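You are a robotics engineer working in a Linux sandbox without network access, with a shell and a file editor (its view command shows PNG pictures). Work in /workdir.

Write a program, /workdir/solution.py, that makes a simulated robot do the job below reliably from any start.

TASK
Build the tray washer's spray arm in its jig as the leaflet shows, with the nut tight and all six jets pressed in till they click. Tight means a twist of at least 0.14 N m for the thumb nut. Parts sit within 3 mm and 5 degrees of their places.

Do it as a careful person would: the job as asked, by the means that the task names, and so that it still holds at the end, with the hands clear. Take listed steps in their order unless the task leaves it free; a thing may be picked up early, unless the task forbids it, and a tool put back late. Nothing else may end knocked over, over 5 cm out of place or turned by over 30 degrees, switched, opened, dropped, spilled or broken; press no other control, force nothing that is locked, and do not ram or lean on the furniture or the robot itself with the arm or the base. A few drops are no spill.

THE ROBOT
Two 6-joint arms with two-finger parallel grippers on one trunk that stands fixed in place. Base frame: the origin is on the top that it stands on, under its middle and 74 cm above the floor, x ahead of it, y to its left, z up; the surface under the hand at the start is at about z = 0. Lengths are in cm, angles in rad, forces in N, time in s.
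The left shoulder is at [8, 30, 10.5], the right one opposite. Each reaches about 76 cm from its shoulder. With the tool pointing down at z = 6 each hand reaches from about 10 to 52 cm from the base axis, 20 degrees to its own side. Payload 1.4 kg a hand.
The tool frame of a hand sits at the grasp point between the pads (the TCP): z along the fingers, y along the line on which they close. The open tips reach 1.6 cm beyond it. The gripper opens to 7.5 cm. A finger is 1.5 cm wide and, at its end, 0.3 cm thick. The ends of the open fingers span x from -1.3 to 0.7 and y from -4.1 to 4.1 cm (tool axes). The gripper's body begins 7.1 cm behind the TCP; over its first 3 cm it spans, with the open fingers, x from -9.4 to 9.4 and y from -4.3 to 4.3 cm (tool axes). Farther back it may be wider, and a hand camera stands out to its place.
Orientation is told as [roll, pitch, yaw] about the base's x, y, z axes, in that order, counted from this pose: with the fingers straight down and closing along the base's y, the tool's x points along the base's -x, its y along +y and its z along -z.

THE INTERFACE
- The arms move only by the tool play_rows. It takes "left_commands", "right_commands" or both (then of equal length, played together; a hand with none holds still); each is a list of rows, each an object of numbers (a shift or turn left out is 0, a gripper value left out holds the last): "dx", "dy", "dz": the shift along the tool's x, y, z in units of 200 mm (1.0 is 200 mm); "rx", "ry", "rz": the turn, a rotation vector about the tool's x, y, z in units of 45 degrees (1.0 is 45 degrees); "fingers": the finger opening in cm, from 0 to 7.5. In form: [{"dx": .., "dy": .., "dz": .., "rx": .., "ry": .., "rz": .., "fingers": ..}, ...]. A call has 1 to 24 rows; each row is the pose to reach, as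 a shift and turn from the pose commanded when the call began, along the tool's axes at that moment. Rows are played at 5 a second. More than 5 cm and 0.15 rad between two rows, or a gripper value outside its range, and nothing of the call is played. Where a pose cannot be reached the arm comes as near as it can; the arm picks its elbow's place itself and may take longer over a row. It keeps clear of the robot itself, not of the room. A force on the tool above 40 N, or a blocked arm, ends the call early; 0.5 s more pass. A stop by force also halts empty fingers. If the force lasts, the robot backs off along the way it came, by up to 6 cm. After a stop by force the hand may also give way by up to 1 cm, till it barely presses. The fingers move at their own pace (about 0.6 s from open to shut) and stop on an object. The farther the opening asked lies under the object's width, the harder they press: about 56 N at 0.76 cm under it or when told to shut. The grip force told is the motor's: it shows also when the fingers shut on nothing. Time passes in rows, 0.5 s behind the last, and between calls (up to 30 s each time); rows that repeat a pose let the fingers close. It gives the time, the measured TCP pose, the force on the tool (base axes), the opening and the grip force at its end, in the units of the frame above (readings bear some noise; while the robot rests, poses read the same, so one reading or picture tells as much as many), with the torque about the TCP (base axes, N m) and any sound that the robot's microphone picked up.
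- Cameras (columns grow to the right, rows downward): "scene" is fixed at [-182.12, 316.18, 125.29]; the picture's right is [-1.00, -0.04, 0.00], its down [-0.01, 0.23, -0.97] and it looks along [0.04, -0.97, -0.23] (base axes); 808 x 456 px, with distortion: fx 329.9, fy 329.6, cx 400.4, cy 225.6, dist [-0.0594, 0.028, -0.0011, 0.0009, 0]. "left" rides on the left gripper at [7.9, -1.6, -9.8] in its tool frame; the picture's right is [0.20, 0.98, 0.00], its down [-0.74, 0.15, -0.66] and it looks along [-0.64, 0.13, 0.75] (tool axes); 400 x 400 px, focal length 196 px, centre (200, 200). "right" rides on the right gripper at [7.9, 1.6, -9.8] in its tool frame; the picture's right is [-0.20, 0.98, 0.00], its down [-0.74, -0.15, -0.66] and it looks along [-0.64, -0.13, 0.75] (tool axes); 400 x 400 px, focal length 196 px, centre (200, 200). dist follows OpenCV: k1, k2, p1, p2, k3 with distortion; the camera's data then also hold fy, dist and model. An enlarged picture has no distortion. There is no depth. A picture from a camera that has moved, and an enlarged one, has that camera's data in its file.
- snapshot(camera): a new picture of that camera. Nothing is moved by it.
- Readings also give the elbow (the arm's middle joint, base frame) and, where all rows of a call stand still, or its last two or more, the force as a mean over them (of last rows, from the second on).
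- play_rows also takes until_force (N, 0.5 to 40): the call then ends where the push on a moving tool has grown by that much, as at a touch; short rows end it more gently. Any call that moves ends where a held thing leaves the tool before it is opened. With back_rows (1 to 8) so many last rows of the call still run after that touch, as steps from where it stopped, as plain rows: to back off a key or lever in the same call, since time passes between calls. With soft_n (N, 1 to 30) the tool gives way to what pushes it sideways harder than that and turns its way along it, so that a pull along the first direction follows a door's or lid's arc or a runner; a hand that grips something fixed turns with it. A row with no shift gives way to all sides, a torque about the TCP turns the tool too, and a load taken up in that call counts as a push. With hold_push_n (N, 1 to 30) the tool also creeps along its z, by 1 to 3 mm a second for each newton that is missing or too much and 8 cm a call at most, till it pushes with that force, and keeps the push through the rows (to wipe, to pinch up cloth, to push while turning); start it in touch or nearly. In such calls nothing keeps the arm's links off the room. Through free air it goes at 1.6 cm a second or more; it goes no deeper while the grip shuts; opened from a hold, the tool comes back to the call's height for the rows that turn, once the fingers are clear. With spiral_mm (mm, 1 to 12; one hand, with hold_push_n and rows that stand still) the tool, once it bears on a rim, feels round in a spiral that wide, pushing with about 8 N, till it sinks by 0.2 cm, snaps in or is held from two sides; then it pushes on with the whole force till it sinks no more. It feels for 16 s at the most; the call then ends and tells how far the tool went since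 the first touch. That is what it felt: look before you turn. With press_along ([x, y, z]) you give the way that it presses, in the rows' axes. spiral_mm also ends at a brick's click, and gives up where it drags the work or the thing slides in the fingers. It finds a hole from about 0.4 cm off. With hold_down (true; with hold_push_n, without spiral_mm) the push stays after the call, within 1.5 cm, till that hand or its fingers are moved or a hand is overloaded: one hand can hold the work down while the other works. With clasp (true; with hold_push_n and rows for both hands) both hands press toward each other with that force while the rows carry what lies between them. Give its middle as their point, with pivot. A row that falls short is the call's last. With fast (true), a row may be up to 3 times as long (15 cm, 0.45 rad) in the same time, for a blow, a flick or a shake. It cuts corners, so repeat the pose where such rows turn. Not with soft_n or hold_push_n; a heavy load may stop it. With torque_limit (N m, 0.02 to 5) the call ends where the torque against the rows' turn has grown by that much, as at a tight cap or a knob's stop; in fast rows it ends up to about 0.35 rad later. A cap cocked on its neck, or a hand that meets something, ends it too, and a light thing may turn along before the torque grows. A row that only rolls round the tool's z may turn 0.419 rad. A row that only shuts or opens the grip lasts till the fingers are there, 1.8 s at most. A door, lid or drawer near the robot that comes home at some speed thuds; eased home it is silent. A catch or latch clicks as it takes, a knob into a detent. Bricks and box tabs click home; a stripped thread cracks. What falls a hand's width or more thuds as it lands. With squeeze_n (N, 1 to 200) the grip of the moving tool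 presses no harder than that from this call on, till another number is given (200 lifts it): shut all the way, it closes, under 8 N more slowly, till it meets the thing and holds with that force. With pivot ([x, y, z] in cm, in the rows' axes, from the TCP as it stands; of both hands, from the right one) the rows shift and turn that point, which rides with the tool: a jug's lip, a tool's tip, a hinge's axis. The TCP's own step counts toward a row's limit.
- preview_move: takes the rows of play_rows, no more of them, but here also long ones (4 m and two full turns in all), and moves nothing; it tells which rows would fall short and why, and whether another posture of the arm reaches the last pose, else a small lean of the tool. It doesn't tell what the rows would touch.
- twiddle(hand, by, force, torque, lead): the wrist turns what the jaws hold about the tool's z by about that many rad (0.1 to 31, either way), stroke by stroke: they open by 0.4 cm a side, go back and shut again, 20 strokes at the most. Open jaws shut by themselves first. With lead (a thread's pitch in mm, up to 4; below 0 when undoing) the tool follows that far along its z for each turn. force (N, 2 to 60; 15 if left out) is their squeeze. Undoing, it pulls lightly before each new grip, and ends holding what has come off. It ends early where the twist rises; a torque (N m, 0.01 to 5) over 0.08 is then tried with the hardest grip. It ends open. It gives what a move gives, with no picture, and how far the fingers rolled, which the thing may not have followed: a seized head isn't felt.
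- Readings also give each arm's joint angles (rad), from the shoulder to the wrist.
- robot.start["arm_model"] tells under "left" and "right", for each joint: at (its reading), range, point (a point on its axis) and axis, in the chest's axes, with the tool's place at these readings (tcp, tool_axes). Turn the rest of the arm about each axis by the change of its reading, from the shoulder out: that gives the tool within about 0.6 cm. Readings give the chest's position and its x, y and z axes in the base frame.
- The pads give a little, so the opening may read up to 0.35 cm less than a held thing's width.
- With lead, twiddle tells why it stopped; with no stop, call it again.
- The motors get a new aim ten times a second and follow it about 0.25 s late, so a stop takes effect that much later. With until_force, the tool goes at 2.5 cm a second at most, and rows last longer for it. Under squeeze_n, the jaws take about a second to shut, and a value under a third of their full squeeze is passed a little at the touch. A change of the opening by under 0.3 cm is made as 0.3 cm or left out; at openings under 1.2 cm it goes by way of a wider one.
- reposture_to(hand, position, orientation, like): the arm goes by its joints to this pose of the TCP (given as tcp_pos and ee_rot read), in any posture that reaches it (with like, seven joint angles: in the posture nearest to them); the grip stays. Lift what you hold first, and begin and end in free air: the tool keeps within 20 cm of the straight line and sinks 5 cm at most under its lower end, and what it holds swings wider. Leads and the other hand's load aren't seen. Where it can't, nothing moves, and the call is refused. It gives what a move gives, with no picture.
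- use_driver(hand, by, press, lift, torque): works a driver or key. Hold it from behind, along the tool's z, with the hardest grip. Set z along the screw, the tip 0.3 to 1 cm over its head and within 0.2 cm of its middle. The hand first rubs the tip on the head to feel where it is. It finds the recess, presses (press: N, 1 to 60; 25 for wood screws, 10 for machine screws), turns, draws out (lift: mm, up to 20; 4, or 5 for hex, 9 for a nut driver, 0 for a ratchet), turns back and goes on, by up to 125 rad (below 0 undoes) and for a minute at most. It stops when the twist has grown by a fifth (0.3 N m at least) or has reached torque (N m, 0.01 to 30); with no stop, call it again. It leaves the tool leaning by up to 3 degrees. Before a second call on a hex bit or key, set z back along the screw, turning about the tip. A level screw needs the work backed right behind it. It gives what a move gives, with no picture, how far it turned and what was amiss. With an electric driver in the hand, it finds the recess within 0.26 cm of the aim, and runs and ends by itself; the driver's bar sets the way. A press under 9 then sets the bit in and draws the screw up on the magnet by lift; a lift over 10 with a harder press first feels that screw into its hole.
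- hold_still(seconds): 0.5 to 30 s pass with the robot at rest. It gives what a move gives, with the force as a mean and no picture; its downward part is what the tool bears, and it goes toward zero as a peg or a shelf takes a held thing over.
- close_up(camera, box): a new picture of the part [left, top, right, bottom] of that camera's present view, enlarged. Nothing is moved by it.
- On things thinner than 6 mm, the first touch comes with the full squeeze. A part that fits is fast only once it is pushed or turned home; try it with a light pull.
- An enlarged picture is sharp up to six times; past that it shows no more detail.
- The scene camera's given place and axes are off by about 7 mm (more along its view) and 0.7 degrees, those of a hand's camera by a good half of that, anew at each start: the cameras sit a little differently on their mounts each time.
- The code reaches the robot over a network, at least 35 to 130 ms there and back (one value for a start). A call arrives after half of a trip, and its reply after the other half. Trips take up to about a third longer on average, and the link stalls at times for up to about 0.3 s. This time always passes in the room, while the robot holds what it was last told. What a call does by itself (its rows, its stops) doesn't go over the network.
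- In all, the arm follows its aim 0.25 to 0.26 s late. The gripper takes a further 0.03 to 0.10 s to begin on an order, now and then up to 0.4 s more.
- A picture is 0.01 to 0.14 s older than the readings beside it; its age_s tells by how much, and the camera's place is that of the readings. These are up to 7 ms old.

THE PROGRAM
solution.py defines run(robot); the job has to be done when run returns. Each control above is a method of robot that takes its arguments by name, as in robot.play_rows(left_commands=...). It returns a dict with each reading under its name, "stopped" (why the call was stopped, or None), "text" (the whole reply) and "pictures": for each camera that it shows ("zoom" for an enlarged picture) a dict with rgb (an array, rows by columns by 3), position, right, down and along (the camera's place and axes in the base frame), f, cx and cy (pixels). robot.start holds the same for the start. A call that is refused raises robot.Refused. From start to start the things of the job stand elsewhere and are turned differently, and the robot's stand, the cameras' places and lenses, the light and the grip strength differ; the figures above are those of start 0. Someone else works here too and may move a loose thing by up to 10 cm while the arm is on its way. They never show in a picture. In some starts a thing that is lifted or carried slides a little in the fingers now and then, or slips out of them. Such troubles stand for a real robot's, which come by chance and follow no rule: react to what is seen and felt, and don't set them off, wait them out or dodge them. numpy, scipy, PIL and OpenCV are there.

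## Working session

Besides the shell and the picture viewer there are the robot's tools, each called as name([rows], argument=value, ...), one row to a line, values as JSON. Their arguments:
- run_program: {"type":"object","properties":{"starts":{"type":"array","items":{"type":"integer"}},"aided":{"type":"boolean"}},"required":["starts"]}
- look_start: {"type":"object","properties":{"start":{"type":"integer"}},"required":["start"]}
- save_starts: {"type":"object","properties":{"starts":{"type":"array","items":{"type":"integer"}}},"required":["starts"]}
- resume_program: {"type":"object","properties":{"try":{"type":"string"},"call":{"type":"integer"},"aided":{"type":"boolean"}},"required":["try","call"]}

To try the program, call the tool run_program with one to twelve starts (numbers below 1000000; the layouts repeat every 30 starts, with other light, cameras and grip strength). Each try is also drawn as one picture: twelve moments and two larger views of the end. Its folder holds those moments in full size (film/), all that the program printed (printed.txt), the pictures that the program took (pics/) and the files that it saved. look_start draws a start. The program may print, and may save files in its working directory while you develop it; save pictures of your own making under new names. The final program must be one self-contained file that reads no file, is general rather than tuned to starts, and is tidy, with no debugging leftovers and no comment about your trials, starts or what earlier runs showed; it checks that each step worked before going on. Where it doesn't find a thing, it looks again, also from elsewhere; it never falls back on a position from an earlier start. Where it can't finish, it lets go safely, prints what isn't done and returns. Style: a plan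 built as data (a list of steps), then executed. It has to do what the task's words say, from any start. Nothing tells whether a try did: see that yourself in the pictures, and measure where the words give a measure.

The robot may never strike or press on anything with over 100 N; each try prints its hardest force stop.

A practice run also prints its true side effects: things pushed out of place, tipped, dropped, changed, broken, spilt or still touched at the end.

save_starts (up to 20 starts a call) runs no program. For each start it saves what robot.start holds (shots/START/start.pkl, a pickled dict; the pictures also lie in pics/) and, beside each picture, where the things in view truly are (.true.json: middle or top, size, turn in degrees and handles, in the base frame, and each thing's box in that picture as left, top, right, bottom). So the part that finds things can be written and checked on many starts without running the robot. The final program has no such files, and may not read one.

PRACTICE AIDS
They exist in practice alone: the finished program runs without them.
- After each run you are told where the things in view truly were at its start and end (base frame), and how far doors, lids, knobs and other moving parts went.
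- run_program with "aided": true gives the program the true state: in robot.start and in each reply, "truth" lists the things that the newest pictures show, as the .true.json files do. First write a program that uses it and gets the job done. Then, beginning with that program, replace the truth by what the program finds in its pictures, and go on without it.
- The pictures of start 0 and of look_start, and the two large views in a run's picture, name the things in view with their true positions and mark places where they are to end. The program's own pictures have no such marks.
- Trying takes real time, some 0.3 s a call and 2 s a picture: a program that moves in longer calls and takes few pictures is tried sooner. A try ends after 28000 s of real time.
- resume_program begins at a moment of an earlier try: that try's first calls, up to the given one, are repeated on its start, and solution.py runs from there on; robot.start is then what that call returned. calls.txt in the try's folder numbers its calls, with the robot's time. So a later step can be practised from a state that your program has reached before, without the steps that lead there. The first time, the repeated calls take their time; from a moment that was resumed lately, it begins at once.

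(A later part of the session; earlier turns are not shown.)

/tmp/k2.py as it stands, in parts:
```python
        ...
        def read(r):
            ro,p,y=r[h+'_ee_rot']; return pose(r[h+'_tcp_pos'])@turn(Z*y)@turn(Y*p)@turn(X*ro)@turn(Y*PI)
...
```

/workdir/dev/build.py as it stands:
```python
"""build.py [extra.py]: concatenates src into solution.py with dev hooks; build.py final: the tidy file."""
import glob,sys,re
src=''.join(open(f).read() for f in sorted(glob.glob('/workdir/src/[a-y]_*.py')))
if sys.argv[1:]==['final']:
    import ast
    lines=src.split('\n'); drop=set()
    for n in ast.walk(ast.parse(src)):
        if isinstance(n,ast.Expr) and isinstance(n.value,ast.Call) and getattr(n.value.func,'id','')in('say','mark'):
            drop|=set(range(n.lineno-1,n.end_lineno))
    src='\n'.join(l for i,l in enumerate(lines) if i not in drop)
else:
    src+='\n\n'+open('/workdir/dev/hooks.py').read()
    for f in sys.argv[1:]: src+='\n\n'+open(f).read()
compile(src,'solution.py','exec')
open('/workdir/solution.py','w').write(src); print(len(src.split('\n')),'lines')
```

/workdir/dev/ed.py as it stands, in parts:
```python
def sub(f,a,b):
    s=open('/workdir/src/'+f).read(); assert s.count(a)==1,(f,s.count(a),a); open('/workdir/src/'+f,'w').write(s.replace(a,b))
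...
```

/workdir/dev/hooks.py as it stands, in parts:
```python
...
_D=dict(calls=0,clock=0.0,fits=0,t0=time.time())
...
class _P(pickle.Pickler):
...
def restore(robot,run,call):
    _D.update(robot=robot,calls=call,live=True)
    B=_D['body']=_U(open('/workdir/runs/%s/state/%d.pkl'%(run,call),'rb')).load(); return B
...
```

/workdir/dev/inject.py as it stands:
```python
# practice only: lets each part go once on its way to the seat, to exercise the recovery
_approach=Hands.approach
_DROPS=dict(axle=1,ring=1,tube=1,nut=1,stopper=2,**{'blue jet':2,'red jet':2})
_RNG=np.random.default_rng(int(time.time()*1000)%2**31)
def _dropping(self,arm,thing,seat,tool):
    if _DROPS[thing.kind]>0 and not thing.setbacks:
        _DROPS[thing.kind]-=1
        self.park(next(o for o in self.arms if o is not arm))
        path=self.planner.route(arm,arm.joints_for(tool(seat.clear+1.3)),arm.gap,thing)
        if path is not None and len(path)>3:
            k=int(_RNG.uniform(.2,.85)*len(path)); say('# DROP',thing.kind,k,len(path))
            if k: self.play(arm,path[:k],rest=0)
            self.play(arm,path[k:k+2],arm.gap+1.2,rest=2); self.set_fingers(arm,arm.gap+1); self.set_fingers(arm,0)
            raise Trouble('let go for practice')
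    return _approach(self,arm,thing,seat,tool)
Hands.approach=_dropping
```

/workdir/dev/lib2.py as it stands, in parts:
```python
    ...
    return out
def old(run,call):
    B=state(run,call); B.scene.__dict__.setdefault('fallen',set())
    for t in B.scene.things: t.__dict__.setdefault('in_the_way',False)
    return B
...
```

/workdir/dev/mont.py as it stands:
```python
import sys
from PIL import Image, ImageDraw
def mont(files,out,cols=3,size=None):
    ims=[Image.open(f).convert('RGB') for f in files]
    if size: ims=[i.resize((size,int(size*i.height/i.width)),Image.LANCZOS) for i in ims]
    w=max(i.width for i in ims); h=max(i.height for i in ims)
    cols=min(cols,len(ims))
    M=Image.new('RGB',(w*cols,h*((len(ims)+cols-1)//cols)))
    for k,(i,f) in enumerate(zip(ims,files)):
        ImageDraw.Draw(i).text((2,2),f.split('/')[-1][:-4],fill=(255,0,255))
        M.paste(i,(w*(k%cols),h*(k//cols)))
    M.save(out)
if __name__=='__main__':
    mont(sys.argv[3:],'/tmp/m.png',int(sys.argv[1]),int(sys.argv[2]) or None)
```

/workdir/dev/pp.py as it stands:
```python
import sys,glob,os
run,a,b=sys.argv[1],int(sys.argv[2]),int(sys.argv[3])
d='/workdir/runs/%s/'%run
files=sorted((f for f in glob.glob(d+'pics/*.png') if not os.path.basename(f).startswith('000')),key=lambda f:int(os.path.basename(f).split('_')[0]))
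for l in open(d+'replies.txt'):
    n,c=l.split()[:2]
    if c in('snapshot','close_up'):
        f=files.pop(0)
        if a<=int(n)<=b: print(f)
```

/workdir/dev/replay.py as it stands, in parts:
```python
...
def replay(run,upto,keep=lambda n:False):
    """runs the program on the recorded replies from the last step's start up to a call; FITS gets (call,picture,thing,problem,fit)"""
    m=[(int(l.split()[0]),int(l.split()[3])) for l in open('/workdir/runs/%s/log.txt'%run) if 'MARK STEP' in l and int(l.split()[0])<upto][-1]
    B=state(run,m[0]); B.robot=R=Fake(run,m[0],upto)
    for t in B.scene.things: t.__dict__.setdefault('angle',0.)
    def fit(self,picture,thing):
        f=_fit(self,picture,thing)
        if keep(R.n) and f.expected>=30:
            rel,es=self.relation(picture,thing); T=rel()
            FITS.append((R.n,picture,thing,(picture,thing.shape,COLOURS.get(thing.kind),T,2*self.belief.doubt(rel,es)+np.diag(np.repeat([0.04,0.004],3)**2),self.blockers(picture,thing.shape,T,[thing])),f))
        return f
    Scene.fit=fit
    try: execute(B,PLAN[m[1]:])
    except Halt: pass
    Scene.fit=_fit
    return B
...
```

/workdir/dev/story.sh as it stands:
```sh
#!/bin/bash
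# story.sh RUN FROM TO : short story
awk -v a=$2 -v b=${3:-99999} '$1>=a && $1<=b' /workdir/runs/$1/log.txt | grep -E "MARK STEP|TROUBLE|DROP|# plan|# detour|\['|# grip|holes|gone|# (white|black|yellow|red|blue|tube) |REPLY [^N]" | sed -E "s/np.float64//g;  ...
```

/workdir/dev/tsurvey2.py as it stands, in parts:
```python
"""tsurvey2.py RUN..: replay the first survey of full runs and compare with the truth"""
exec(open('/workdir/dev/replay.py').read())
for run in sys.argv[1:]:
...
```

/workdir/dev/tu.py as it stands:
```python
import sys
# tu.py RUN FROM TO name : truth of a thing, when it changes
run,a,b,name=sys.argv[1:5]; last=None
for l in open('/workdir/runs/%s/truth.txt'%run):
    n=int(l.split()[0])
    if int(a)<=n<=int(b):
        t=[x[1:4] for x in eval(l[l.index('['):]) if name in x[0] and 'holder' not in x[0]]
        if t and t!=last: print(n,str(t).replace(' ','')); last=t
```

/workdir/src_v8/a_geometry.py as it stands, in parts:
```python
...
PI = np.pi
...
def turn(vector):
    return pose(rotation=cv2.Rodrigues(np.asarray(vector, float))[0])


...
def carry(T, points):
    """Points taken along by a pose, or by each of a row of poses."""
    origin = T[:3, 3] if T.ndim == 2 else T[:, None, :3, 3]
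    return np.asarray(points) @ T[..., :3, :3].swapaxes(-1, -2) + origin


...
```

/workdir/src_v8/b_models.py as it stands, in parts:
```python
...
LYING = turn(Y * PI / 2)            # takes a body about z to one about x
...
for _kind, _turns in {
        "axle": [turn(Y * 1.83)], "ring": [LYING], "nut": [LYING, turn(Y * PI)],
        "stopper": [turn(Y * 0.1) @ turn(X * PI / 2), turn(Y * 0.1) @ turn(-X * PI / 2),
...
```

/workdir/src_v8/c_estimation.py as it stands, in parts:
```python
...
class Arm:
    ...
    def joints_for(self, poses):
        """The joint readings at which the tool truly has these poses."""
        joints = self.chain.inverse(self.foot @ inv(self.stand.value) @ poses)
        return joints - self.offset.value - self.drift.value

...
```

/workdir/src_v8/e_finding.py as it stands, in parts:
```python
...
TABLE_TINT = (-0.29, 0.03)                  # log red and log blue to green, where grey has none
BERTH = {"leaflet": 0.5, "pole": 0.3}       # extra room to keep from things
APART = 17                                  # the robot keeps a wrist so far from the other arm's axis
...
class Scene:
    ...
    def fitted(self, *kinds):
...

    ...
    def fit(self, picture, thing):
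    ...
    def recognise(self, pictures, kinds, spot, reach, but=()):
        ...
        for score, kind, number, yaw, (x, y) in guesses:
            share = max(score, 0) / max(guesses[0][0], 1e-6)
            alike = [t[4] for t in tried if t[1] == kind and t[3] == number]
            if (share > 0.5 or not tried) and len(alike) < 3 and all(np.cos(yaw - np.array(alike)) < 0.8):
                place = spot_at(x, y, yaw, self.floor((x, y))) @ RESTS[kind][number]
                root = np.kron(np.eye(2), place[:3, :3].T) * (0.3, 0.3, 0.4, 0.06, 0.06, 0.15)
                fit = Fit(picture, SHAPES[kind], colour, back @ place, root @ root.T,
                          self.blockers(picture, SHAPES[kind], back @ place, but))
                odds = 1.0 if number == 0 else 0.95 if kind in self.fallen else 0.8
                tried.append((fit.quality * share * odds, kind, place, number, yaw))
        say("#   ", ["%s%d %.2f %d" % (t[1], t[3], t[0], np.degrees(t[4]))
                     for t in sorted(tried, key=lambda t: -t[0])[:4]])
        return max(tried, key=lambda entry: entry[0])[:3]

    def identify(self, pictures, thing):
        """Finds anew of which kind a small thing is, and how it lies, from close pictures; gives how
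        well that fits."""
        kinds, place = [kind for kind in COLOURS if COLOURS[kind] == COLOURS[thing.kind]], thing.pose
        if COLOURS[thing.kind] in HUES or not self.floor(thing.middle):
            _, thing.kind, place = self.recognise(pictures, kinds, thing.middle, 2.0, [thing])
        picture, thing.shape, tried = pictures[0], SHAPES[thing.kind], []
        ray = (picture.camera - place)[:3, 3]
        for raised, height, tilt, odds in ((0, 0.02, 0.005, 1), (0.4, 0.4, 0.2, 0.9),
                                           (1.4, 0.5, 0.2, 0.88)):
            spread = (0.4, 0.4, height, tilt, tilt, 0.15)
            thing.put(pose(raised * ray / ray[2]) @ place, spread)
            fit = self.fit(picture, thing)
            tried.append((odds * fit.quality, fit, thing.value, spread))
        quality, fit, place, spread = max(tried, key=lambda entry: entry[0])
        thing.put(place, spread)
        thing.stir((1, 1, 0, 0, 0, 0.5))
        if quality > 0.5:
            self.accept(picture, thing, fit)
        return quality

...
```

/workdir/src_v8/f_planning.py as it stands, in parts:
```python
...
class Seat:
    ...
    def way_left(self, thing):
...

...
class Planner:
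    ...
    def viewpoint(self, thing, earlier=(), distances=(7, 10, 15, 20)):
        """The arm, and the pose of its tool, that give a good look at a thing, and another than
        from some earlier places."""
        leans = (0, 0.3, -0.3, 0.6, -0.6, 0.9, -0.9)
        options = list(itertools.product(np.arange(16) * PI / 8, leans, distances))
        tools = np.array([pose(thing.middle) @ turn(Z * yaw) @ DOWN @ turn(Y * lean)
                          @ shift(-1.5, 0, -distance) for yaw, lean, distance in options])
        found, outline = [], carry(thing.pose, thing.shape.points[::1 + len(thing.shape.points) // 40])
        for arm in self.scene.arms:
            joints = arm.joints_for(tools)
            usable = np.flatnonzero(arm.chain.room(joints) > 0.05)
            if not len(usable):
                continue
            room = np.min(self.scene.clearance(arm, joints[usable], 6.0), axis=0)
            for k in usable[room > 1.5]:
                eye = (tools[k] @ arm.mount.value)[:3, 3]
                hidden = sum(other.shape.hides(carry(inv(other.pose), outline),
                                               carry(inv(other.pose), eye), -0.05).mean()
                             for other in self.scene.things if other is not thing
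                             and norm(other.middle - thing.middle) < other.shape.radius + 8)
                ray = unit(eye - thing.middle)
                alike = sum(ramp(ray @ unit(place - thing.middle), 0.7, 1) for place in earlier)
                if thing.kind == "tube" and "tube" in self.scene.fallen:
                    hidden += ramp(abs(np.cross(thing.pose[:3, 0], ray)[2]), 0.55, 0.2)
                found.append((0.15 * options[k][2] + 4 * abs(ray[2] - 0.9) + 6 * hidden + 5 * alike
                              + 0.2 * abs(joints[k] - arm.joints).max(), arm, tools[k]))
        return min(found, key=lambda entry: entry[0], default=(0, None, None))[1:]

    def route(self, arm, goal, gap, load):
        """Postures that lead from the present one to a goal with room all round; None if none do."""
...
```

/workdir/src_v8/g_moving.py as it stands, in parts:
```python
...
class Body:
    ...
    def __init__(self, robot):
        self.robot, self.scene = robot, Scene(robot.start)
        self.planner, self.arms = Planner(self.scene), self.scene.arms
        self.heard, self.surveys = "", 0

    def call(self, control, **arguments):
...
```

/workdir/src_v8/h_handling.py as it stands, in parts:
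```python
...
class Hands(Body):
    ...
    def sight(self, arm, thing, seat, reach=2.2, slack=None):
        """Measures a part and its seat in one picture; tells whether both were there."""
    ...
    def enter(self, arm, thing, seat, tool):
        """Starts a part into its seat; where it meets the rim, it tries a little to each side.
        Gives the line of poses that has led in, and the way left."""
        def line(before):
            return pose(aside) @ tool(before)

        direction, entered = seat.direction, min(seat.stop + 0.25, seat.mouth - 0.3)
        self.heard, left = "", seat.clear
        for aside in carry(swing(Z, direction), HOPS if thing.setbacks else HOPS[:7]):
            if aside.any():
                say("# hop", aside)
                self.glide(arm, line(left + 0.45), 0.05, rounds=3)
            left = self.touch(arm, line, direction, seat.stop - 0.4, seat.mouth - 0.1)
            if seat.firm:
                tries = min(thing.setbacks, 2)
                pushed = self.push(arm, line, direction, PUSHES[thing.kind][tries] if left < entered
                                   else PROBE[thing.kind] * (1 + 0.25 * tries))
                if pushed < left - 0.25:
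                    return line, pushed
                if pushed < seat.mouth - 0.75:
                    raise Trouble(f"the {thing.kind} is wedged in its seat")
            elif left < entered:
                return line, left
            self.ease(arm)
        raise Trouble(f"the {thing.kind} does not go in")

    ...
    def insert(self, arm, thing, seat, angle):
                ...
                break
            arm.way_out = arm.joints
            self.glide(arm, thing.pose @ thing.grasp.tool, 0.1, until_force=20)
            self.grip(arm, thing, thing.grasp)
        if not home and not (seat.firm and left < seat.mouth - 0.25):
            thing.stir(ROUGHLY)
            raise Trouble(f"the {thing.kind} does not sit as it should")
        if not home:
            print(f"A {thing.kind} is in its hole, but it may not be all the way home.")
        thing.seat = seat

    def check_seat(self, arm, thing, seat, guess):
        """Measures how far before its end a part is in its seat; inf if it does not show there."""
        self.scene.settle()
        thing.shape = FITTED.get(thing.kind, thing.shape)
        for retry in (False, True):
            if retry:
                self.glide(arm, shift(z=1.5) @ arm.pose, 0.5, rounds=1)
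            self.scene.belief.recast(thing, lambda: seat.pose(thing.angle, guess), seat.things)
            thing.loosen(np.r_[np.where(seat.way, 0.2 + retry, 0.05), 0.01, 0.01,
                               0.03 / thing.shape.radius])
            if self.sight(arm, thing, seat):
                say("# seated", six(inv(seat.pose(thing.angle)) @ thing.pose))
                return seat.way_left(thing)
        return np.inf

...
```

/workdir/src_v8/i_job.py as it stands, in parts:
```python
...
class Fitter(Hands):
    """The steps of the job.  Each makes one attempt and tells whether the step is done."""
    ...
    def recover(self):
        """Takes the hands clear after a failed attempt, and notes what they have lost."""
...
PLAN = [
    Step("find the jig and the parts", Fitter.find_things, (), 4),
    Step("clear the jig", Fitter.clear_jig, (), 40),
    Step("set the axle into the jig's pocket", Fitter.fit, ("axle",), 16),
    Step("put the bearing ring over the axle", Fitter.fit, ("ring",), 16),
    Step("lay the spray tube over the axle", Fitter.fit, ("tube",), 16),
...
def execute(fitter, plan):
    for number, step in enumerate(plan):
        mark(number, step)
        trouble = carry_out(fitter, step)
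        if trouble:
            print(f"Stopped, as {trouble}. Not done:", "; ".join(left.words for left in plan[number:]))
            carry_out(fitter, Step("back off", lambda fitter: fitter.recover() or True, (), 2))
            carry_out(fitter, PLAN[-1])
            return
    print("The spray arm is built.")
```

```bash
cd /workdir && grep -c "tube does not go in" runs/03[5-9]_*/log.txt runs/04*/log.txt | grep -v ":0"; awk '$1>=462 && $1<=553' runs/042_start81/log.txt | grep -v "fit " | cut -c1-130 | head -40; python dev/tu.py 042_start81 462 560 "spray tube" | cut -c1-100 | awk 'NR%4==0' | head -12; python dev/pp.py 042_start82 138 155
```

```text
runs/037_start43/log.txt:10
runs/038_start60/log.txt:6
runs/042_start80/log.txt:2
runs/042_start81/log.txt:2
462 # grip tube 2.55 2.60 [-0.02  0.07 -0.05  0.   -0.    0.  ]
465 # route 1.90 0 2 [3.38 1.48]
469 # miss 0.13
472 # miss 0.09
475 # miss 0.17
478 # miss 0.12
481 # miss 0.08
484 # miss 0.17
486 MARK aimed clock 576 real 753 cpu 77
487 #  touch left 4.47 lag 0.25 [ 0.06 -0.08 -0.    0.01 -0.   -0.  ] [-0.5  0.2 -1.2]
488 #  touch left 4.28 lag 0.35 [ 0.    0.01  0.    0.   -0.   -0.  ] [ 1.4  0.1 -1.4]
489 #  touch left 3.96 lag 0.34 [-0.01  0.08  0.   -0.01 -0.    0.  ] [-0.3 -0.4 -0.6]
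490 #  touch left 3.59 lag 0.27 [-0.1  -0.09  0.   -0.   -0.    0.  ] [ 0.8  0.3 -0.2]
491 #  touch left 3.30 lag 0.28 [ 0.03  0.05 -0.   -0.    0.   -0.  ] [-0.4  0.2 -1.6]
492 #  touch left 3.01 lag 0.29 [-0.07  0.03  0.   -0.    0.   -0.  ] [ 0.4 -0.2  0. ]
493 #  touch left 2.93 lag 0.51 [-0.06  0.03  0.    0.   -0.   -0.01] [1.5 1.8 2.6]
494 #  touch left 2.92 lag 0.80 [-0.06  0.02  0.    0.   -0.   -0.  ] [1.5 1.7 4.5]
495 #  touch left 2.90 lag 1.08 [-0.04  0.01  0.    0.   -0.   -0.  ] [1.  3.  7.8]
496 # hop [-0.13 -0.18 -0.  ]
500 #  touch left 3.26 lag 0.05 [-0.01  0.05  0.    0.    0.   -0.  ] [-0.6 -0.9  0. ]
501 #  touch left 2.92 lag 0.02 [-0.04 -0.01  0.   -0.   -0.   -0.01] [-0.8  0.  -0.4]
502 #  touch left 2.90 lag 0.30 [-0.04 -0.02  0.    0.   -0.   -0.  ] [1.1 0.5 2.7]
503 #  touch left 2.89 lag 0.59 [-0.02 -0.01  0.    0.01 -0.01 -0.  ] [0.7 1.8 4.7]
504 #  touch left 2.87 lag 0.87 [ 0.03 -0.02 -0.    0.01  0.    0.01] [1.6 1.5 7.2]
505 # hop [-0.22  0.03 -0.  ]
509 #  touch left 3.21 lag 0.19 [-0.05 -0.12 -0.   -0.    0.   -0.  ] [ 0.8 -0.1  1.1]
510 #  touch left 2.97 lag 0.25 [-0.02 -0.05 -0.   -0.    0.   -0.  ] [1.  0.1 1.8]
511 #  touch left 2.96 lag 0.54 [-0.   -0.04 -0.    0.01 -0.   -0.  ] [0.  0.8 2. ]
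512 #  touch left 2.94 lag 0.82 [ 0.01 -0.04 -0.    0.01 -0.    0.  ] [-0.1  0.6  3.8]
513 #  touch left 2.92 lag 1.10 [ 0.02 -0.04 -0.    0.01 -0.    0.  ] [-2.3  0.   4.6]
514 #  touch left 2.91 lag 1.39 [-0.01 -0.02 -0.    0.01 -0.   -0.  ] [-2.1  0.6  6.7]
515 # hop [-0.09  0.2   0.  ]
519 #  touch left 3.13 lag 0.18 [-0.03 -0.09 -0.   -0.    0.    0.  ] [ 1.1  0.3 -0.6]
520 #  touch left 2.97 lag 0.32 [-0.06 -0.04  0.    0.    0.01  0.  ] [1.8 1.4 2. ]
521 #  touch left 2.96 lag 0.61 [-0.08 -0.02  0.    0.01  0.   -0.  ] [2.2 1.8 3.1]
522 #  touch left 2.94 lag 0.89 [-0.07 -0.02  0.    0.01  0.   -0.  ] [0.2 2.5 5.5]
523 #  touch left 2.92 lag 1.17 [-0.07 -0.02  0.    0.01 -0.   -0.  ] [1.  2.5 7.5]
524 # hop [0.13 0.18 0.  ]
528 #  touch left 3.19 lag 0.09 [ 0.06 -0.07 -0.   -0.    0.    0.  ] [ 0.8  0.2 -1.1]
529 #  touch left 2.99 lag 0.19 [ 0.06 -0.02 -0.   -0.    0.    0.  ] [ 1.   0.2 -0.3]
466 [[[32.3,-21.1,10.6],-90.0,0]]
474 [[[32.3,-21.1,9.7],-90.0,2]]
482 [[[32.5,-21.0,9.6],-90.0,0]]
488 [[[32.4,-21.0,9.2],-90.0,2]]
492 [[[32.3,-20.8,7.9],-90.0,2]]
498 [[[32.4,-21.1,8.4],-90.0,2]]
503 [[[32.2,-21.1,7.8],-90.0,2]]
508 [[[32.1,-20.8,8.2],-90.0,2]]
514 [[[32.2,-20.8,7.8],-90.0,2]]
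519 [[[32.4,-20.7,8.0],-90.0,2]]
526 [[[32.6,-20.6,8.2],-90.0,2]]
531 [[[32.5,-20.8,7.8],-90.0,1]]
/workdir/runs/042_start82/pics/163_left.png
/workdir/runs/042_start82/pics/164_zoom.png
/workdir/runs/042_start82/pics/170_right.png
/workdir/runs/042_start82/pics/171_zoom.png
/workdir/runs/042_start82/pics/173_right.png
/workdir/runs/042_start82/pics/174_zoom.png
/workdir/runs/042_start82/pics/180_left.png
/workdir/runs/042_start82/pics/181_zoom.png
```

```bash
cd /workdir && awk '$1>=450 && $1<=486' runs/042_start81/log.txt | grep "fit tube\|fit axle\|miss" | cut -c1-130; echo; awk '$1>=553 && $1<=575' runs/042_start81/log.txt | grep "fit tube\|fit axle\|miss" | cut -c1-130;  python dev/tu.py 042_start81 553 700 "spray tube" | cut -c1-100 | awk 'NR%5==0' | tr '\n' ' '; python dev/tu.py 042_start81 462 770 "axle" | tail -3; python dev/mont.py 3 400 runs/042_start81/fits/{0466,0469,0478,0484,0486,0554}.jpg; ls runs/042_start81/fits | awk '$1>"0460" && $1<"0580"' | tr '\n' ' '
```

```text
450    fit tube q 0.76 ev 813/1209 strain 4.7 [-0.87  0.92  0.04 -0.5  -0.06 -0.07]
450    fit tube q 0.99 ev 1192/1206 strain 2.1 [ 0.79 -0.21 -0.02 -0.37 -0.14  0.05]
450    fit tube q 1.00 ev 1196/1200 strain 0.8 [ 0.01 -0.01 -0.02 -0.27 -0.07  0.01]
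452    fit tube q 0.90 ev 928/1012 strain 2.9 [ 0.24 -0.13  0.16  0.57 -0.11  0.27]
452    fit tube q 0.96 ev 1034/1066 strain 5.2 [-0.36 -0.03  0.15  0.34 -0.12 -0.06]
452    fit tube q 0.96 ev 1036/1072 strain 4.1 [-0.43 -0.02  0.08  0.44 -0.1  -0.07]
455    fit tube q 0.92 ev 482/521 strain 0.1 [-0.1  -0.09 -0.01  0.1   0.07 -0.23]
458    fit tube q 0.94 ev 483/512 strain 0.4 [-0.01 -0.02 -0.05  0.11 -0.08  0.05]
461    fit tube q 0.96 ev 782/808 strain 0.4 [-0.05  0.02 -0.01  0.03  0.25  0.01]
465    fit tube q 0.95 ev 688/728 strain 0.6 [-0.06 -0.   -0.01  0.13  0.19 -0.09]
467    fit tube q 0.82 ev 599/722 strain 7.2 [ 0.04 -0.09  0.13 -0.81 -0.72  0.16]
469    fit tube q 0.83 ev 605/730 strain 2.4 [ 0.03 -0.05  0.07 -0.09 -0.65  0.07]
469 # miss 0.13
472    fit tube q 0.78 ev 579/729 strain 12.6 [ 0.03 -0.1   0.17 -0.77 -0.47  0.09]
472 # miss 0.09
475    fit tube q 0.87 ev 622/732 strain 17.3 [-0.03  0.12 -0.18  2.01  0.34 -0.07]
475    fit tube q 0.74 ev 587/732 strain 2.1 [ 0.03 -0.35  0.47 -1.42  0.34  0.16]
475 # miss 0.17
478    fit tube q 0.86 ev 618/729 strain 5.1 [-0.02  0.08 -0.1   0.16  0.23 -0.05]
478 # miss 0.12
481    fit tube q 0.85 ev 609/727 strain 2.5 [-0.02  0.06 -0.07  0.11  0.26 -0.01]
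481 # miss 0.08
484    fit tube q 0.80 ev 588/725 strain 21.0 [ 0.03 -0.13  0.2  -1.89 -0.41  0.11]
484    fit tube q 0.80 ev 589/725 strain 0.8 [ 0.03 -0.15  0.23 -1.95 -0.49  0.08]
484 # miss 0.17

556    fit tube q 0.80 ev 594/738 strain 1.4 [ 0.03  0.   -0.06 -0.3  -0.5   0.03]
558    fit tube q 0.81 ev 602/736 strain 0.5 [ 0.02  0.01 -0.03 -0.01 -0.4   0.03]
558 # miss 0.14
561    fit tube q 0.79 ev 591/735 strain 4.4 [ 0.02 -0.05  0.1  -0.62 -0.36  0.06]
561 # miss 0.13
564    fit tube q 0.75 ev 569/737 strain 29.5 [ 0.03 -0.15  0.27 -1.08 -0.06  0.15]
564    fit tube q 0.76 ev 582/737 strain 0.8 [ 0.02 -0.19  0.32 -1.04  0.17  0.15]
564 # miss 0.21
567    fit tube q 0.75 ev 568/739 strain 1.9 [-0.   -0.06  0.07 -0.38  0.17  0.05]
567 # miss 0.07
560 [[[32.4,-20.8,10.0],-90.0,2]] 568 [[[32.4,-20.7,9.0],-90.0,4]] 573 [[[32.4,-20.7,7.8],-90.0,4]] 579 [[[32.2,-20.9,8.4],-90.0,4]] 586 [[[32.4,-20.8,8.1],-90.0,3]] 593 [[[32.1,-20.7,7.8],-90.0,4]] 598 [[[32.3,-20.6,8.3],-90.0,3]] 606 [[[32.5,-20.5,8.3],-90.0,4]] 613 [[[32.6,-20.5,7.9],-90.0,3]] 618 [[[32.5,-20.7,7.9],-90.0,4]] 624 [[[32.5,-20.9,8.2],-90.0,3]] 630 [[[32.5,-21.0,7.1],-90.0,3]] 635 [[[32.5,-21.1,5.6],-90.0,2]] 642 [[[32.4,-21.1,5.3],-90.0,1]] 649 [[[32.4,-20.9,5.1],-90.0,0]] 657 [[[32.4,-20.9,5.1],-90.0,0]] 664 [[[32.4,-20.5,5.6],-90.0,1]] 672 [[[32.5,-20.5,5.7],-90.0,0]] 677 [[[32.5,-20.6,5.6],-90.0,0]] 684 [[[32.5,-20.9,5.1],-90.0,1]] 691 [[[32.6,-21.0,5.1],-90.0,1]] 697 [[[32.5,-21.1,5.1],-90.0,0]] 759 [[[32.5,-21.0,4.6],0.0,0]]
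760 [[[32.5,-21.1,4.6],0.0,0]]
763 [[[32.5,-21.0,4.6],0.0,0]]
0461.jpg 0465.jpg 0467.jpg 0469.jpg 0472.jpg 0475.jpg 0478.jpg 0481.jpg 0484.jpg 0556.jpg 0558.jpg 0561.jpg 0564.jpg 0567.jpg Traceback (most recent call last):
  File "/workdir/dev/mont.py", line 14, in <module>
    mont(sys.argv[3:],'/tmp/m.png',int(sys.argv[1]),int(sys.argv[2]) or None)
    ~~~~^^^^^^^^^^^^^^^^^^^^^^^^^^^^^^^^^^^^^^^^^^^^^^^^^^^^^^^^^^^^^^^^^^^^^
  File "/workdir/dev/mont.py", line 4, in mont
    ims=[Image.open(f).convert('RGB') for f in files]
         ~~~~~~~~~~^^^
    fp = builtins.open(filename, "rb")
FileNotFoundError: [Errno 2] No such file or directory: 'runs/042_start81/fits/0466.jpg'
```

```bash
cd /workdir && awk '$1>=465 && $1<=486' runs/042_start81/log.txt | grep "fit jig" | cut -c1-130; python dev/mont.py 3 400 runs/042_start81/fits/{0465,0467,0469,0475,0484,0564}.jpg
```

```text
469    fit jig q 0.90 ev 215/289 strain 0.9 [ 0.13 -0.08  0.02 -0.09 -0.16 -0.05]
472    fit jig q 0.94 ev 395/422 strain 0.7 [-0.01 -0.05  0.06  0.07 -0.03  0.03]
475    fit jig q 0.91 ev 386/427 strain 0.2 [ 0.01  0.02  0.03  0.09 -0.01 -0.  ]
478    fit jig q 0.93 ev 401/437 strain 0.5 [ 0.02 -0.03  0.05  0.05 -0.07 -0.09]
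481    fit jig q 0.94 ev 446/480 strain 0.5 [ 0.02 -0.04 -0.02  0.    0.07 -0.04]
484    fit jig q 0.92 ev 439/486 strain 0.7 [ 0.03 -0.02  0.04  0.09 -0.01  0.03]
```

View /tmp/m.png

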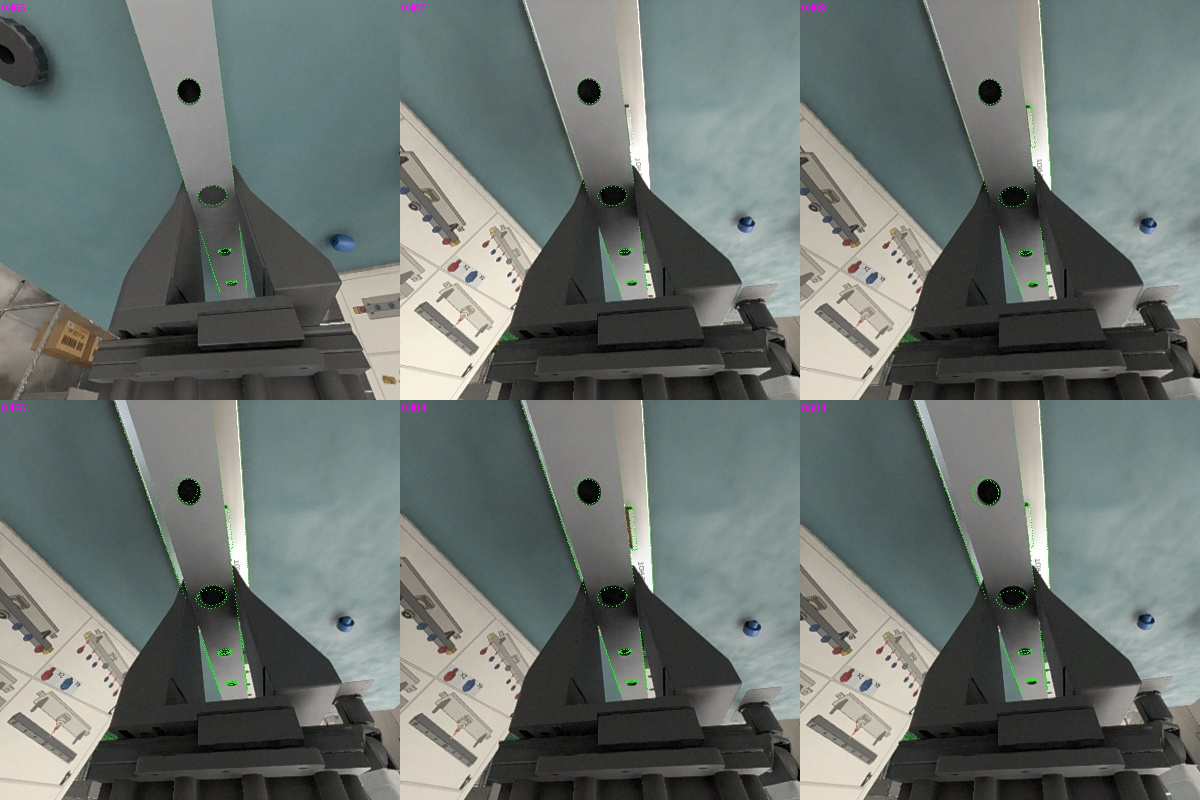

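```bash
cd /workdir && cat dev/hops.sh; for r in 039 041 042; do for d in runs/${r}_*; do awk '/MARK STEP/{s=$4} s==4 && /# hop/{h++} END{printf "%d ", h}' $d/log.txt; done; echo; done; for d in runs/041_* runs/042_*; do awk '/MARK STEP/{s=$4} s==4 && /# miss/{m=m" "$4} s==4 && /touch left/{l=$5} END{printf "%s | left %s\n", substr(m,1,40), l}' $d/log.txt; done
```

```text
#!/bin/bash
for d in /workdir/runs/$1_start*; do awk -v r=$(basename $d) '/MARK STEP/{s=$5" "$6" "$7" "$8} /MARK aimed/{if(h)printf "%s %d %s: %d; ",r,n,ps,h; h=0;n=$1;ps=s} /# hop/{h++} END{if(h)printf "%s %d %s: %d; ",r,n,ps,h}' $d/log.txt; done; echo
0 0 3 0 0 0 0 0 0 0 0 0 
0 0 0 0 0 0 0 0 0 0 0 0 
0 0 0 0 0 0 21 21 0 3 0 0 
 0.13 0.04 0.02 0.05 | left -0.06
 0.27 0.03 0.01 0.02 | left -0.17
 0.19 0.10 0.05 0.05 | left -0.10
 0.02 0.10 0.08 0.04 | left -0.13
 0.48 0.08 0.08 0.01 | left -0.17
 0.15 0.13 0.07 0.05 | left -0.06
 0.13 0.10 0.08 0.04 | left -0.03
 0.05 0.06 0.05 0.07 0.05 | left -0.12
 0.11 0.02 0.07 0.09 0.12 0.05 | left -0.13
 0.09 0.08 0.06 0.06 | left -0.09
 0.20 0.03 0.08 0.03 | left -0.25
 0.15 0.01 0.04 0.04 | left -0.11
 0.23 0.05 0.04 0.03 | left -0.04
 | left 
 0.36 0.31 0.12 0.09 0.03 | left -0.07
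 0.17 0.02 0.11 0.06 | left -0.07
 0.21 0.09 0.06 0.05 | left 0.03
 0.27 0.08 0.05 0.03 | left -0.13
 0.07 0.07 0.08 0.08 0.02 0.25 0.09 0.06 | left -0.10
 0.13 0.09 0.17 0.12 0.08 0.17 0.14 0.13 | left -0.08
 | left 
 0.35 0.12 0.00 0.03 | left 0.01
 0.20 0.08 0.15 0.10 0.11 0.05 | left -0.12
 0.07 0.09 0.02 0.01 | left -0.06
```

```bash
cd /workdir && bash dev/story.sh 042_start80 300 960 | grep -v "tube spot\|holes" | head -40; awk '/MARK STEP/{s=$4} s==4 && /touch left/{printf "%s:%s ", $1,$5}' runs/042_start80/log.txt | cut -c1-1500;  python dev/tu.py 042_start80 400 960 "spray tube" | cut -c1-100 | awk 'NR%9==0' | tr '\n' ' '; python dev/tu.py 042_start80 100 960 "axle" | tail -1;  python dev/tu.py 042_start80 100 960 "bearing ring" | tail -2
```

```text
303 MARK STEP 4 lay the spray tube over the axle
305 plan tube 0 [18.56 26.91 1.32] home 0.07 direct 0.27
317 grip tube 2.56 2.60 [-0.07 0.08 0.01 0. -0. 0. ]
319 DROP tube 22 42
323 T 'let go for practice')
325 tube [0.38 0.29 0.26]
332 plan tube 3 [28.52 14.7 2.44] home 0.07 direct inf
332 detour 4.38 ('left', ([16. , 71.2]), (1.72), (2.60))
346 grip tube 2.57 2.60 [-0.02 -0.03 -0.12 0. -0. -0. ]
377 plan tube 1 [17.94 74.23 1.3 ] home 0.07 direct inf
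377 detour 3.82 ('left', ([16., 74.]), (1.72), (2.60))
391 grip tube 2.56 2.60 [0.1 0.02 0.14 0. 0.01 -0. ]
422 plan tube 3 [25.56 78.75 1.3 ] home 0.07 direct inf
422 detour 4.08 ('left', ([16. , 76.8]), (1.90), (2.60))
439 grip tube 2.58 2.60 [0.19 -0.07 0.27 0. 0. 0. ]
469 plan tube 3 [16.27 83.95 1.13] home 0.07 direct inf
469 detour 4.05 ('left', ([16. , 76.8]), (1.90), (2.60))
472 T 'the tube does not lie as expected')
475 T 'the tube is not where it seemed to be')
480 tube [0.27 0.44 0.07]
485 plan tube 1 [8.91 68.38 1.3 ] home 0.07 direct inf
485 detour 3.98 ('left', ([18.8, 74. ]), (1.72), (2.6))
500 grip tube 2.58 2.60 [0.04 0.08 0.2 -0. -0. 0. ]
534 plan tube 0 [18.02 77.4 1.3 ] home 0.07 direct 0.25
549 grip tube 2.56 2.60 [-0. -0. 0.08 -0. 0. 0. ]
645 T 'the tube does not go in')
828 T 'the tube does not go in')
829 detour 2.63 ('left', ([21.6, 74. ]), 0.24, 2.68)
852 plan tube 0 [26.92 73.77 1.3 ] home 0.07 direct 0.24
867 grip tube 2.57 2.60 [0.04 -0.15 0.1 0. -0. -0. ]
904 MARK STEP 5 put the thumb nut on
908 ['nut0 0.65 0', 'nut2 0.31 0', 'nut1 0.29 105', 'nut1 0.28 285']
912 ['nut0 0.67 0', 'nut2 0.32 0', 'nut1 0.29 239', 'nut1 0.19 75']
912 plan nut 0 [21.15 1.17 0.8 ] home 0.03 direct 0.03
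925 grip nut 2.87 3.04 [-0.05 0.07 -0.02 -0. -0. -0.01]
927 DROP nut 8 11
931 T 'let go for practice')
937 ['nut1 0.54 105', 'nut1 0.53 195', 'nut1 0.42 344', 'nut2 0.00 0']
937 black [59.6 79.6 1. ] 0.26 nut 0.54
943 ['nut1 0.15 14', 'nut1 0.14 59', 'nut1 0.08 270']
351:3.12 352:2.90 353:2.47 354:2.13 355:1.85 356:1.48 357:1.27 358:1.06 359:0.82 360:0.63 361:0.41 362:0.44 363:0.42 364:0.37 365:0.36 366:0.33 395:3.00 396:3.05 397:2.62 398:2.49 399:2.25 400:2.01 401:1.66 402:1.39 403:1.02 404:0.72 405:0.49 406:0.21 407:0.17 408:0.13 409:0.14 410:0.13 411:0.11 443:3.50 444:3.37 445:3.24 446:3.01 447:2.83 448:2.45 449:2.14 450:1.90 451:1.53 452:1.30 453:0.97 454:0.52 455:0.23 456:0.21 457:0.17 458:0.12 459:0.11 506:3.32 507:3.11 508:2.91 509:2.62 510:2.06 511:1.96 512:1.59 513:1.16 514:1.11 515:0.85 516:0.56 517:0.24 518:0.00 519:-0.01 520:-0.00 521:-0.00 522:-0.04 523:-0.04 571:4.32 572:4.13 573:3.76 574:3.76 575:3.76 576:3.75 577:3.74 578:3.73 583:4.08 584:3.87 585:3.85 586:3.85 587:3.84 588:3.84 593:4.14 594:3.92 595:3.90 596:3.90 597:3.88 598:3.87 599:3.82 604:4.06 605:3.95 606:3.95 607:3.94 608:3.93 609:3.91 614:4.45 615:4.17 616:3.97 617:3.96 618:3.97 619:3.97 624:4.24 625:4.02 626:4.00 627:3.99 628:3.98 629:3.96 630:3.95 635:4.42 636:4.27 637:4.04 638:4.03 639:4.00 640:3.99 641:3.98 642:3.97 660:4.37 661:4.09 662:3.81 663:3.80 664:3.79 665:3.80 666:3.79 667:3.76 672:4.24 673:4.04 674:3.92 675:3.89 676:3.87 677:3.86 682:4.24 683:4.06 684:3.95 685:3.95 686:3.93 687:3.91 688:3.89 689:3.88 694:4.32 695:3.99 696:3.96 697:3.94 698:3.93 699:3.91 704:4.04 705:3.99 706:3.97 707:3.99 708:3.95 709:3.93 714:4.29 715:3.99 716:3.99 717:3.97 718:3.97 719:3.96 724:4.28 725:4.03 726:4.00 727:3.99 728:3.98 729:3.98 730:3.97 735:4.41 736:4.18 737:4.02 7
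583 [[[32.3,13.9,9.4],-90.0,1]] 595 [[[32.3,14.0,9.2],-90.0,1]] 608 [[[32.6,14.0,9.3],-90.0,1]] 621 [[[32.7,13.9,9.5],-90.0,1]] 635 [[[32.4,13.6,9.5],-90.0,1]] 646 [[[32.6,14.0,10.2],-90.0,2]] 662 [[[32.4,13.9,9.2],-90.0,1]] 671 [[[32.3,13.8,9.7],-90.0,1]] 682 [[[32.3,14.1,9.5],-90.0,1]] 693 [[[32.5,14.2,9.6],-90.0,1]] 705 [[[32.8,14.1,9.2],-90.0,1]] 722 [[[32.3,13.8,9.6],-90.0,1]] 732 [[[32.2,13.6,9.4],-90.0,1]] 744 [[[31.8,14.0,9.4],-90.0,1]] 755 [[[32.2,14.3,9.4],-90.0,1]] 767 [[[32.4,14.3,9.8],-90.0,0]] 779 [[[32.7,14.5,9.6],-90.0,1]] 791 [[[32.9,14.1,9.3],-90.0,1]] 807 [[[32.8,13.7,9.3],-90.0,0]] 818 [[[32.2,13.6,9.6],-90.0,1]] 830 [[[25.2,71.2,13.6],2.0,11]] 839 [[[26.8,73.8,1.3],0.0,0]] 873 [[[32.3,19.2,10.4],-90.0,1]] 889 [[[32.4,19.1,8.7],-90.0,1]] 898 [[[32.5,19.0,5.2],-90.0,1]] 828 [[[32.5,19.0,4.6],0.0,0]]
573 [[[32.6,19.1,3.2],-154.0,180]]
588 [[[32.6,19.0,3.2],-154.0,180]]
```

```bash
cd /workdir && python dev/mont.py 4 300 runs/042_start82/pics/{163_left,164_zoom,170_right,171_zoom,173_right,174_zoom,180_left,181_zoom}.png; python dev/tu.py 042_start82 120 200 axle | tail -2; python dev/tu.py 042_start82 120 200 "spray tube" | tail -1
```

```text
120 [[[22.7,-0.6,10.3],86.0,5]]
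121 [[[18.8,-4.6,2.5],19.0,77]]
121 [[[15.7,1.9,1.3],-92.0,0]]
```

View /tmp/m.png

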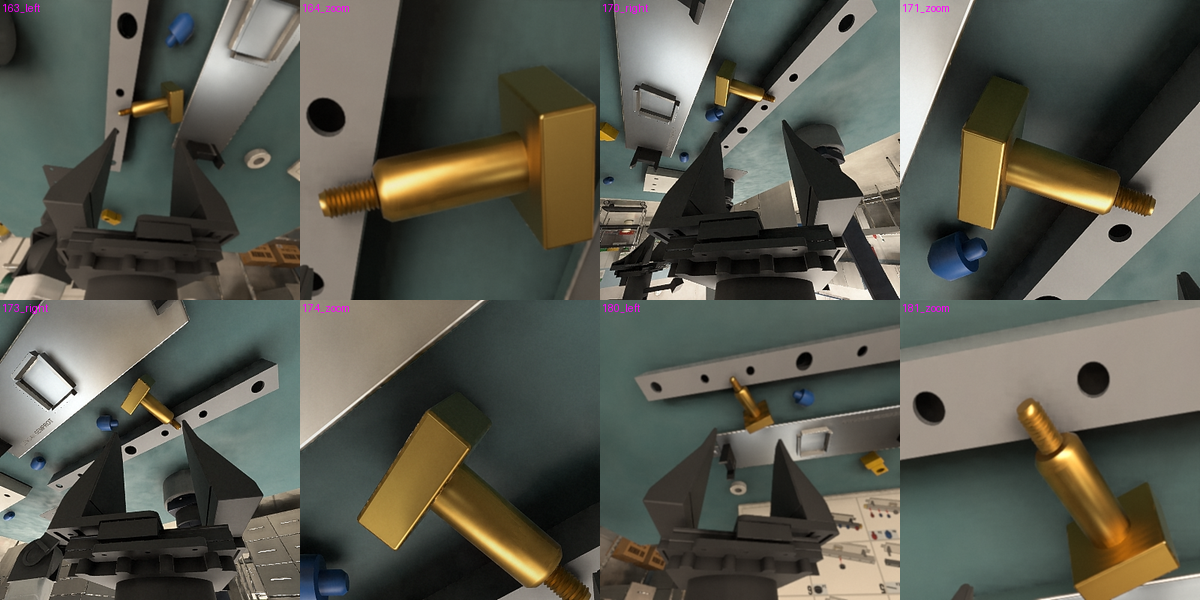

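```bash
cd /workdir && cat dev/ed.py; sed -n '/^class Thing/,/^class Arm/p' src/c_estimation.py; sed -n 1,30p src/a_geometry.py
```

```text
def sub(f,a,b):
    s=open('/workdir/src/'+f).read(); assert s.count(a)==1,(f,s.count(a),a); open('/workdir/src/'+f,'w').write(s.replace(a,b))
def cut(f,a,z,b):
    """replace from marker a up to (not including) marker z"""
    s=open('/workdir/src/'+f).read(); assert s.count(a)==1,(f,s.count(a),a); i=s.index(a); j=s.index(z,i+1) if z else len(s)
    open('/workdir/src/'+f,'w').write(s[:i]+b+s[j:])
class Thing(Estimate):
    """A thing in the room; its estimate is in the base frame, or in that of the holding hand."""

    def __init__(self, belief, kind, place, spread):
        super().__init__(belief, place, np.zeros(6))
        self.kind, self.shape = kind, SHAPES[kind]
        self.hand, self.grasp, self.seat, self.angle = None, None, None, 0.0
        self.inspected, self.in_the_way, self.setbacks, self.tried = False, False, 0, []
        self.put(place, spread)

    def put(self, place, spread):
        """Starts the estimate anew."""
        self.value = place
        self.fade(np.zeros(6))
        self.stir(spread)

    def stir(self, spread):
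        """Adds doubt along and about the axes of the frame that the estimate is in."""
        self.loosen(spread, self.value[:3, :3].T)

    def pass_to(self, hand):
        """Takes the estimate into the frame of a hand, or with None back to the base frame."""
        self.belief.recast(self, lambda: inv(hand.pose) @ self.pose if hand else self.pose,
                           (hand or self.hand).estimates + [self])
        self.hand = hand

    @property
    def pose(self):
        return self.hand.pose @ self.value if self.hand else self.value

    @property
    def middle(self):
        return carry(self.pose, self.shape.middle)

    @property
    def rest(self):
        """The number of the way in which it lies."""
        return int(np.argmax([rest[2, :3] @ self.pose[2, :3] for rest in RESTS[self.kind]]))

    @property
    def corners(self):
        return carry(self.pose, self.shape.corners)


def camera_pose(data):
    return pose(data["position"], squared(np.array([data[k] for k in ("right", "down", "along")]).T))


class Arm:
"""Builds the tray washer's spray arm in its jig, in the order of the leaflet.

The arms' readings are off by some degrees, so nothing is done by the readings alone: models of
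the parts are fitted to the hand cameras' pictures, and one Kalman filter estimates the poses of
the things together with the errors of both arms.  Lengths are in cm, angles in rad.
"""
import collections
import functools
import itertools

import cv2
import numpy as np
from scipy.spatial import ConvexHull

# ------------------------------------------------------------------------------------------------
# Poses (4 x 4 matrices) and shapes
# ------------------------------------------------------------------------------------------------

X, Y, Z = np.eye(3)
PI = np.pi
inv = np.linalg.inv
norm = np.linalg.norm


def pose(position=(0, 0, 0), rotation=np.eye(3)):
    T = np.eye(4)
    T[:3, :3], T[:3, 3] = rotation, position
    return T
```

```bash
cd /workdir && cat > /tmp/e9.py <<'E'
exec(open('/workdir/dev/ed.py').read())
sub('b_models.py','''        "axle": [turn(Y * 1.83)], "ring": [LYING], "nut": [LYING, turn(Y * PI)],''',
 '''        "axle": [turn(Y * 1.83), turn(Y * 1.35)], "ring": [LYING], "nut": [LYING, turn(Y * PI)],''')
sub('e_finding.py','''                odds = 1.0 if number == 0 else 0.95 if kind in self.fallen else 0.8
''','''                odds = 1.0 if number == 0 else 0.95 if kind in self.fallen else 0.8
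                odds *= FAINT.get((kind, number), 1.0)
''')
sub('e_finding.py','''BERTH = {"leaflet"''','''FAINT = {("nut", 2): 1.16}                  # the collar of an upturned nut stands out little
BERTH = {"leaflet"''')
sub('e_finding.py','''            tried.append((odds * fit.quality, fit, thing.value, spread))
''','''            lowest = carry(picture.camera @ fit.pose, thing.shape.corners)[:, 2].min()
            tried.append((odds * fit.quality * (lowest > -1.2), fit, thing.value, spread))
''')
sub('f_planning.py','''        return min(found, key=lambda entry: entry[0], default=(0, None, None))[1:]
''','''        for _, arm, tool in sorted(found, key=lambda entry: entry[0])[:24:4]:
            if self.route(arm, arm.joints_for(tool), 7.5, None) is not None:
                return arm, tool
        return None, None
''')
sub('h_handling.py','''        direction, entered = seat.direction, min(seat.stop + 0.25, seat.mouth - 0.3)
''','''        direction = seat.direction
        entered = min(seat.stop + max((seat.mouth - seat.stop) / 5, 0.25), seat.mouth - 0.3)
''')
sub('h_handling.py','''            if self.sight(arm, thing, seat):
                say("# seated"''','''            if self.sight(arm, thing, seat) and seat.way_left(thing) > -1.0:
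                say("# seated"''')
sub('h_handling.py','''            print(f"A {thing.kind} is in its hole, but it may not be all the way home.")
''','''            self.unsure.append(thing.kind)
''')
sub('g_moving.py','''        self.heard, self.surveys = "", 0
''','''        self.heard, self.surveys, self.unsure = "", 0, []
''')
sub('i_job.py','''    print("The spray arm is built.")''','''    for kind in fitter.unsure:
        print(f"A {kind} is in its hole, but it may not be all the way home.")
    print("All parts are fitted." if fitter.unsure else "The spray arm is built.")''')
E
python /tmp/e9.py && sed -i 's/^def old(run,call):/def old(run,call):/' dev/lib2.py && sed -i "s/^def state(run,call): return \(.*\)$/def state(run,call):\n    B=\1; B.__dict__.setdefault('unsure',[]); return B/" dev/lib2.py && sed -n 5,9p dev/lib2.py && cat > /tmp/r75.py <<'E'
import os,sys
exec(open('/workdir/dev/replay.py').read())
say=lambda *a: print(*a) if not str(a[0]).startswith(('#  touch','# miss','   fit')) else 0
exec(open('/workdir/dev/inject.py').read().replace("k=int(_RNG.uniform(.2,.85)*len(path))","k=K"))
run,kind,upto=sys.argv[1],sys.argv[2],int(sys.argv[3])
K=int([l for l in open('/workdir/runs/%s/log.txt'%run) if 'DROP '+kind in l][0].split()[4])
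B=replay(run,upto)
E
(python /tmp/r75.py 042_start75 ring 236 2>&1 | tail -8 | cut -c1-150) & python /tmp/r75.py 042_start82 axle 160 2>&1 | tail -14 | cut -c1-150; wait
```

```text
_U.find_class=lambda s,m,n: globals()[n] if m.startswith('<') or m=='__main__' else pickle.Unpickler.find_class(s,m,n)
def state(run,call):
    B=_U(open('/workdir/runs/%s/state/%d.pkl'%(run,call),'rb')).load(); B.__dict__.setdefault('unsure',[]); return B
import re
def pictures(run,B,first=1):
# route 3.4 0 2 [5.   2.16]
# at grasp [ 0.08 -0.02 -0.02 -0.   -0.    0.  ]
# grip axle 1.52 1.6 [-0.06 -0.02 -0.11  0.    0.   -0.  ]
# route 1.9 0 2 [1.86 1.31]
# DROP axle 5 8
# TROUBLE set the axle into the jig's pocket Trouble('let go for practice')
# route 0.8 0 2 [5. 5.]
# route 0.8 0 2 [5. 5.]
#    ['axle2 0.60 195', 'stopper0 0.41 195', 'stopper3 0.33 195', 'axle1 0.33 210']
# yellow [20.4 -3.6  1. ] 0.99 axle 0.6
# seats [0.] [0]
# route 0.8 0 2 [5. 3.]
# route 0.8 0 2 [5. 3.]
DIVERGED at 128 snapshot play_rows
# white [ 6.  17.2  1. ] 0.44 ring 0.84
#    ['blue jet0 0.64 300', 'blue jet0 0.54 165', 'blue jet0 0.54 119', 'blue jet2 0.51 59']
# blue [27.2 22.   1. ] 0.98 blue jet 0.64
# seats [0.11] [0]
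# route 479.0 149 3 [5.   1.72]
# route 1.9 0 2 [5.   1.73]
# route 3.0 0 2 [5. 5.]
# route 1.9 0 2 [5.   1.84]
```

```bash
cd /workdir && cat > dev/dumpat.py <<'E'
# dumpat.py RUN KIND CALL: state just before the recovery from a practice drop
import os,sys
exec(open('/workdir/dev/replay.py').read())
say=lambda *a: 0
exec(open('/workdir/dev/inject.py').read().replace("k=int(_RNG.uniform(.2,.85)*len(path))","k=K"))
run,kind,upto=sys.argv[1],sys.argv[2],int(sys.argv[3])
K=int([l for l in open('/workdir/runs/%s/log.txt'%run) if 'DROP '+kind in l][0].split()[4])
def rec(B):
    _D['robot']=B.robot
    for a in B.arms: a.view.levels={}
    with open('/workdir/runs/%s/state/%d.pkl'%(run,B.robot.n),'wb') as f: _P(f).dump(B)
    print('dumped',B.robot.n); raise Halt
Fitter.recover=rec
replay(run,upto)
E
python dev/dumpat.py 042_start82 axle 130 & python dev/dumpat.py 042_start81 nut 800; wait;  python dev/dumpat.py 042_start75 ring 236
cat > /tmp/x.py <<'E'
def run(robot):
    B=restore(robot,'042_start82',123); B.recover(); _D['plan']=len(PLAN)-2; execute(B,PLAN[2:3])
E
python dev/build.py /tmp/x.py
```

```text
dumped 793
dumped 123
dumped 229
2611 lines
```

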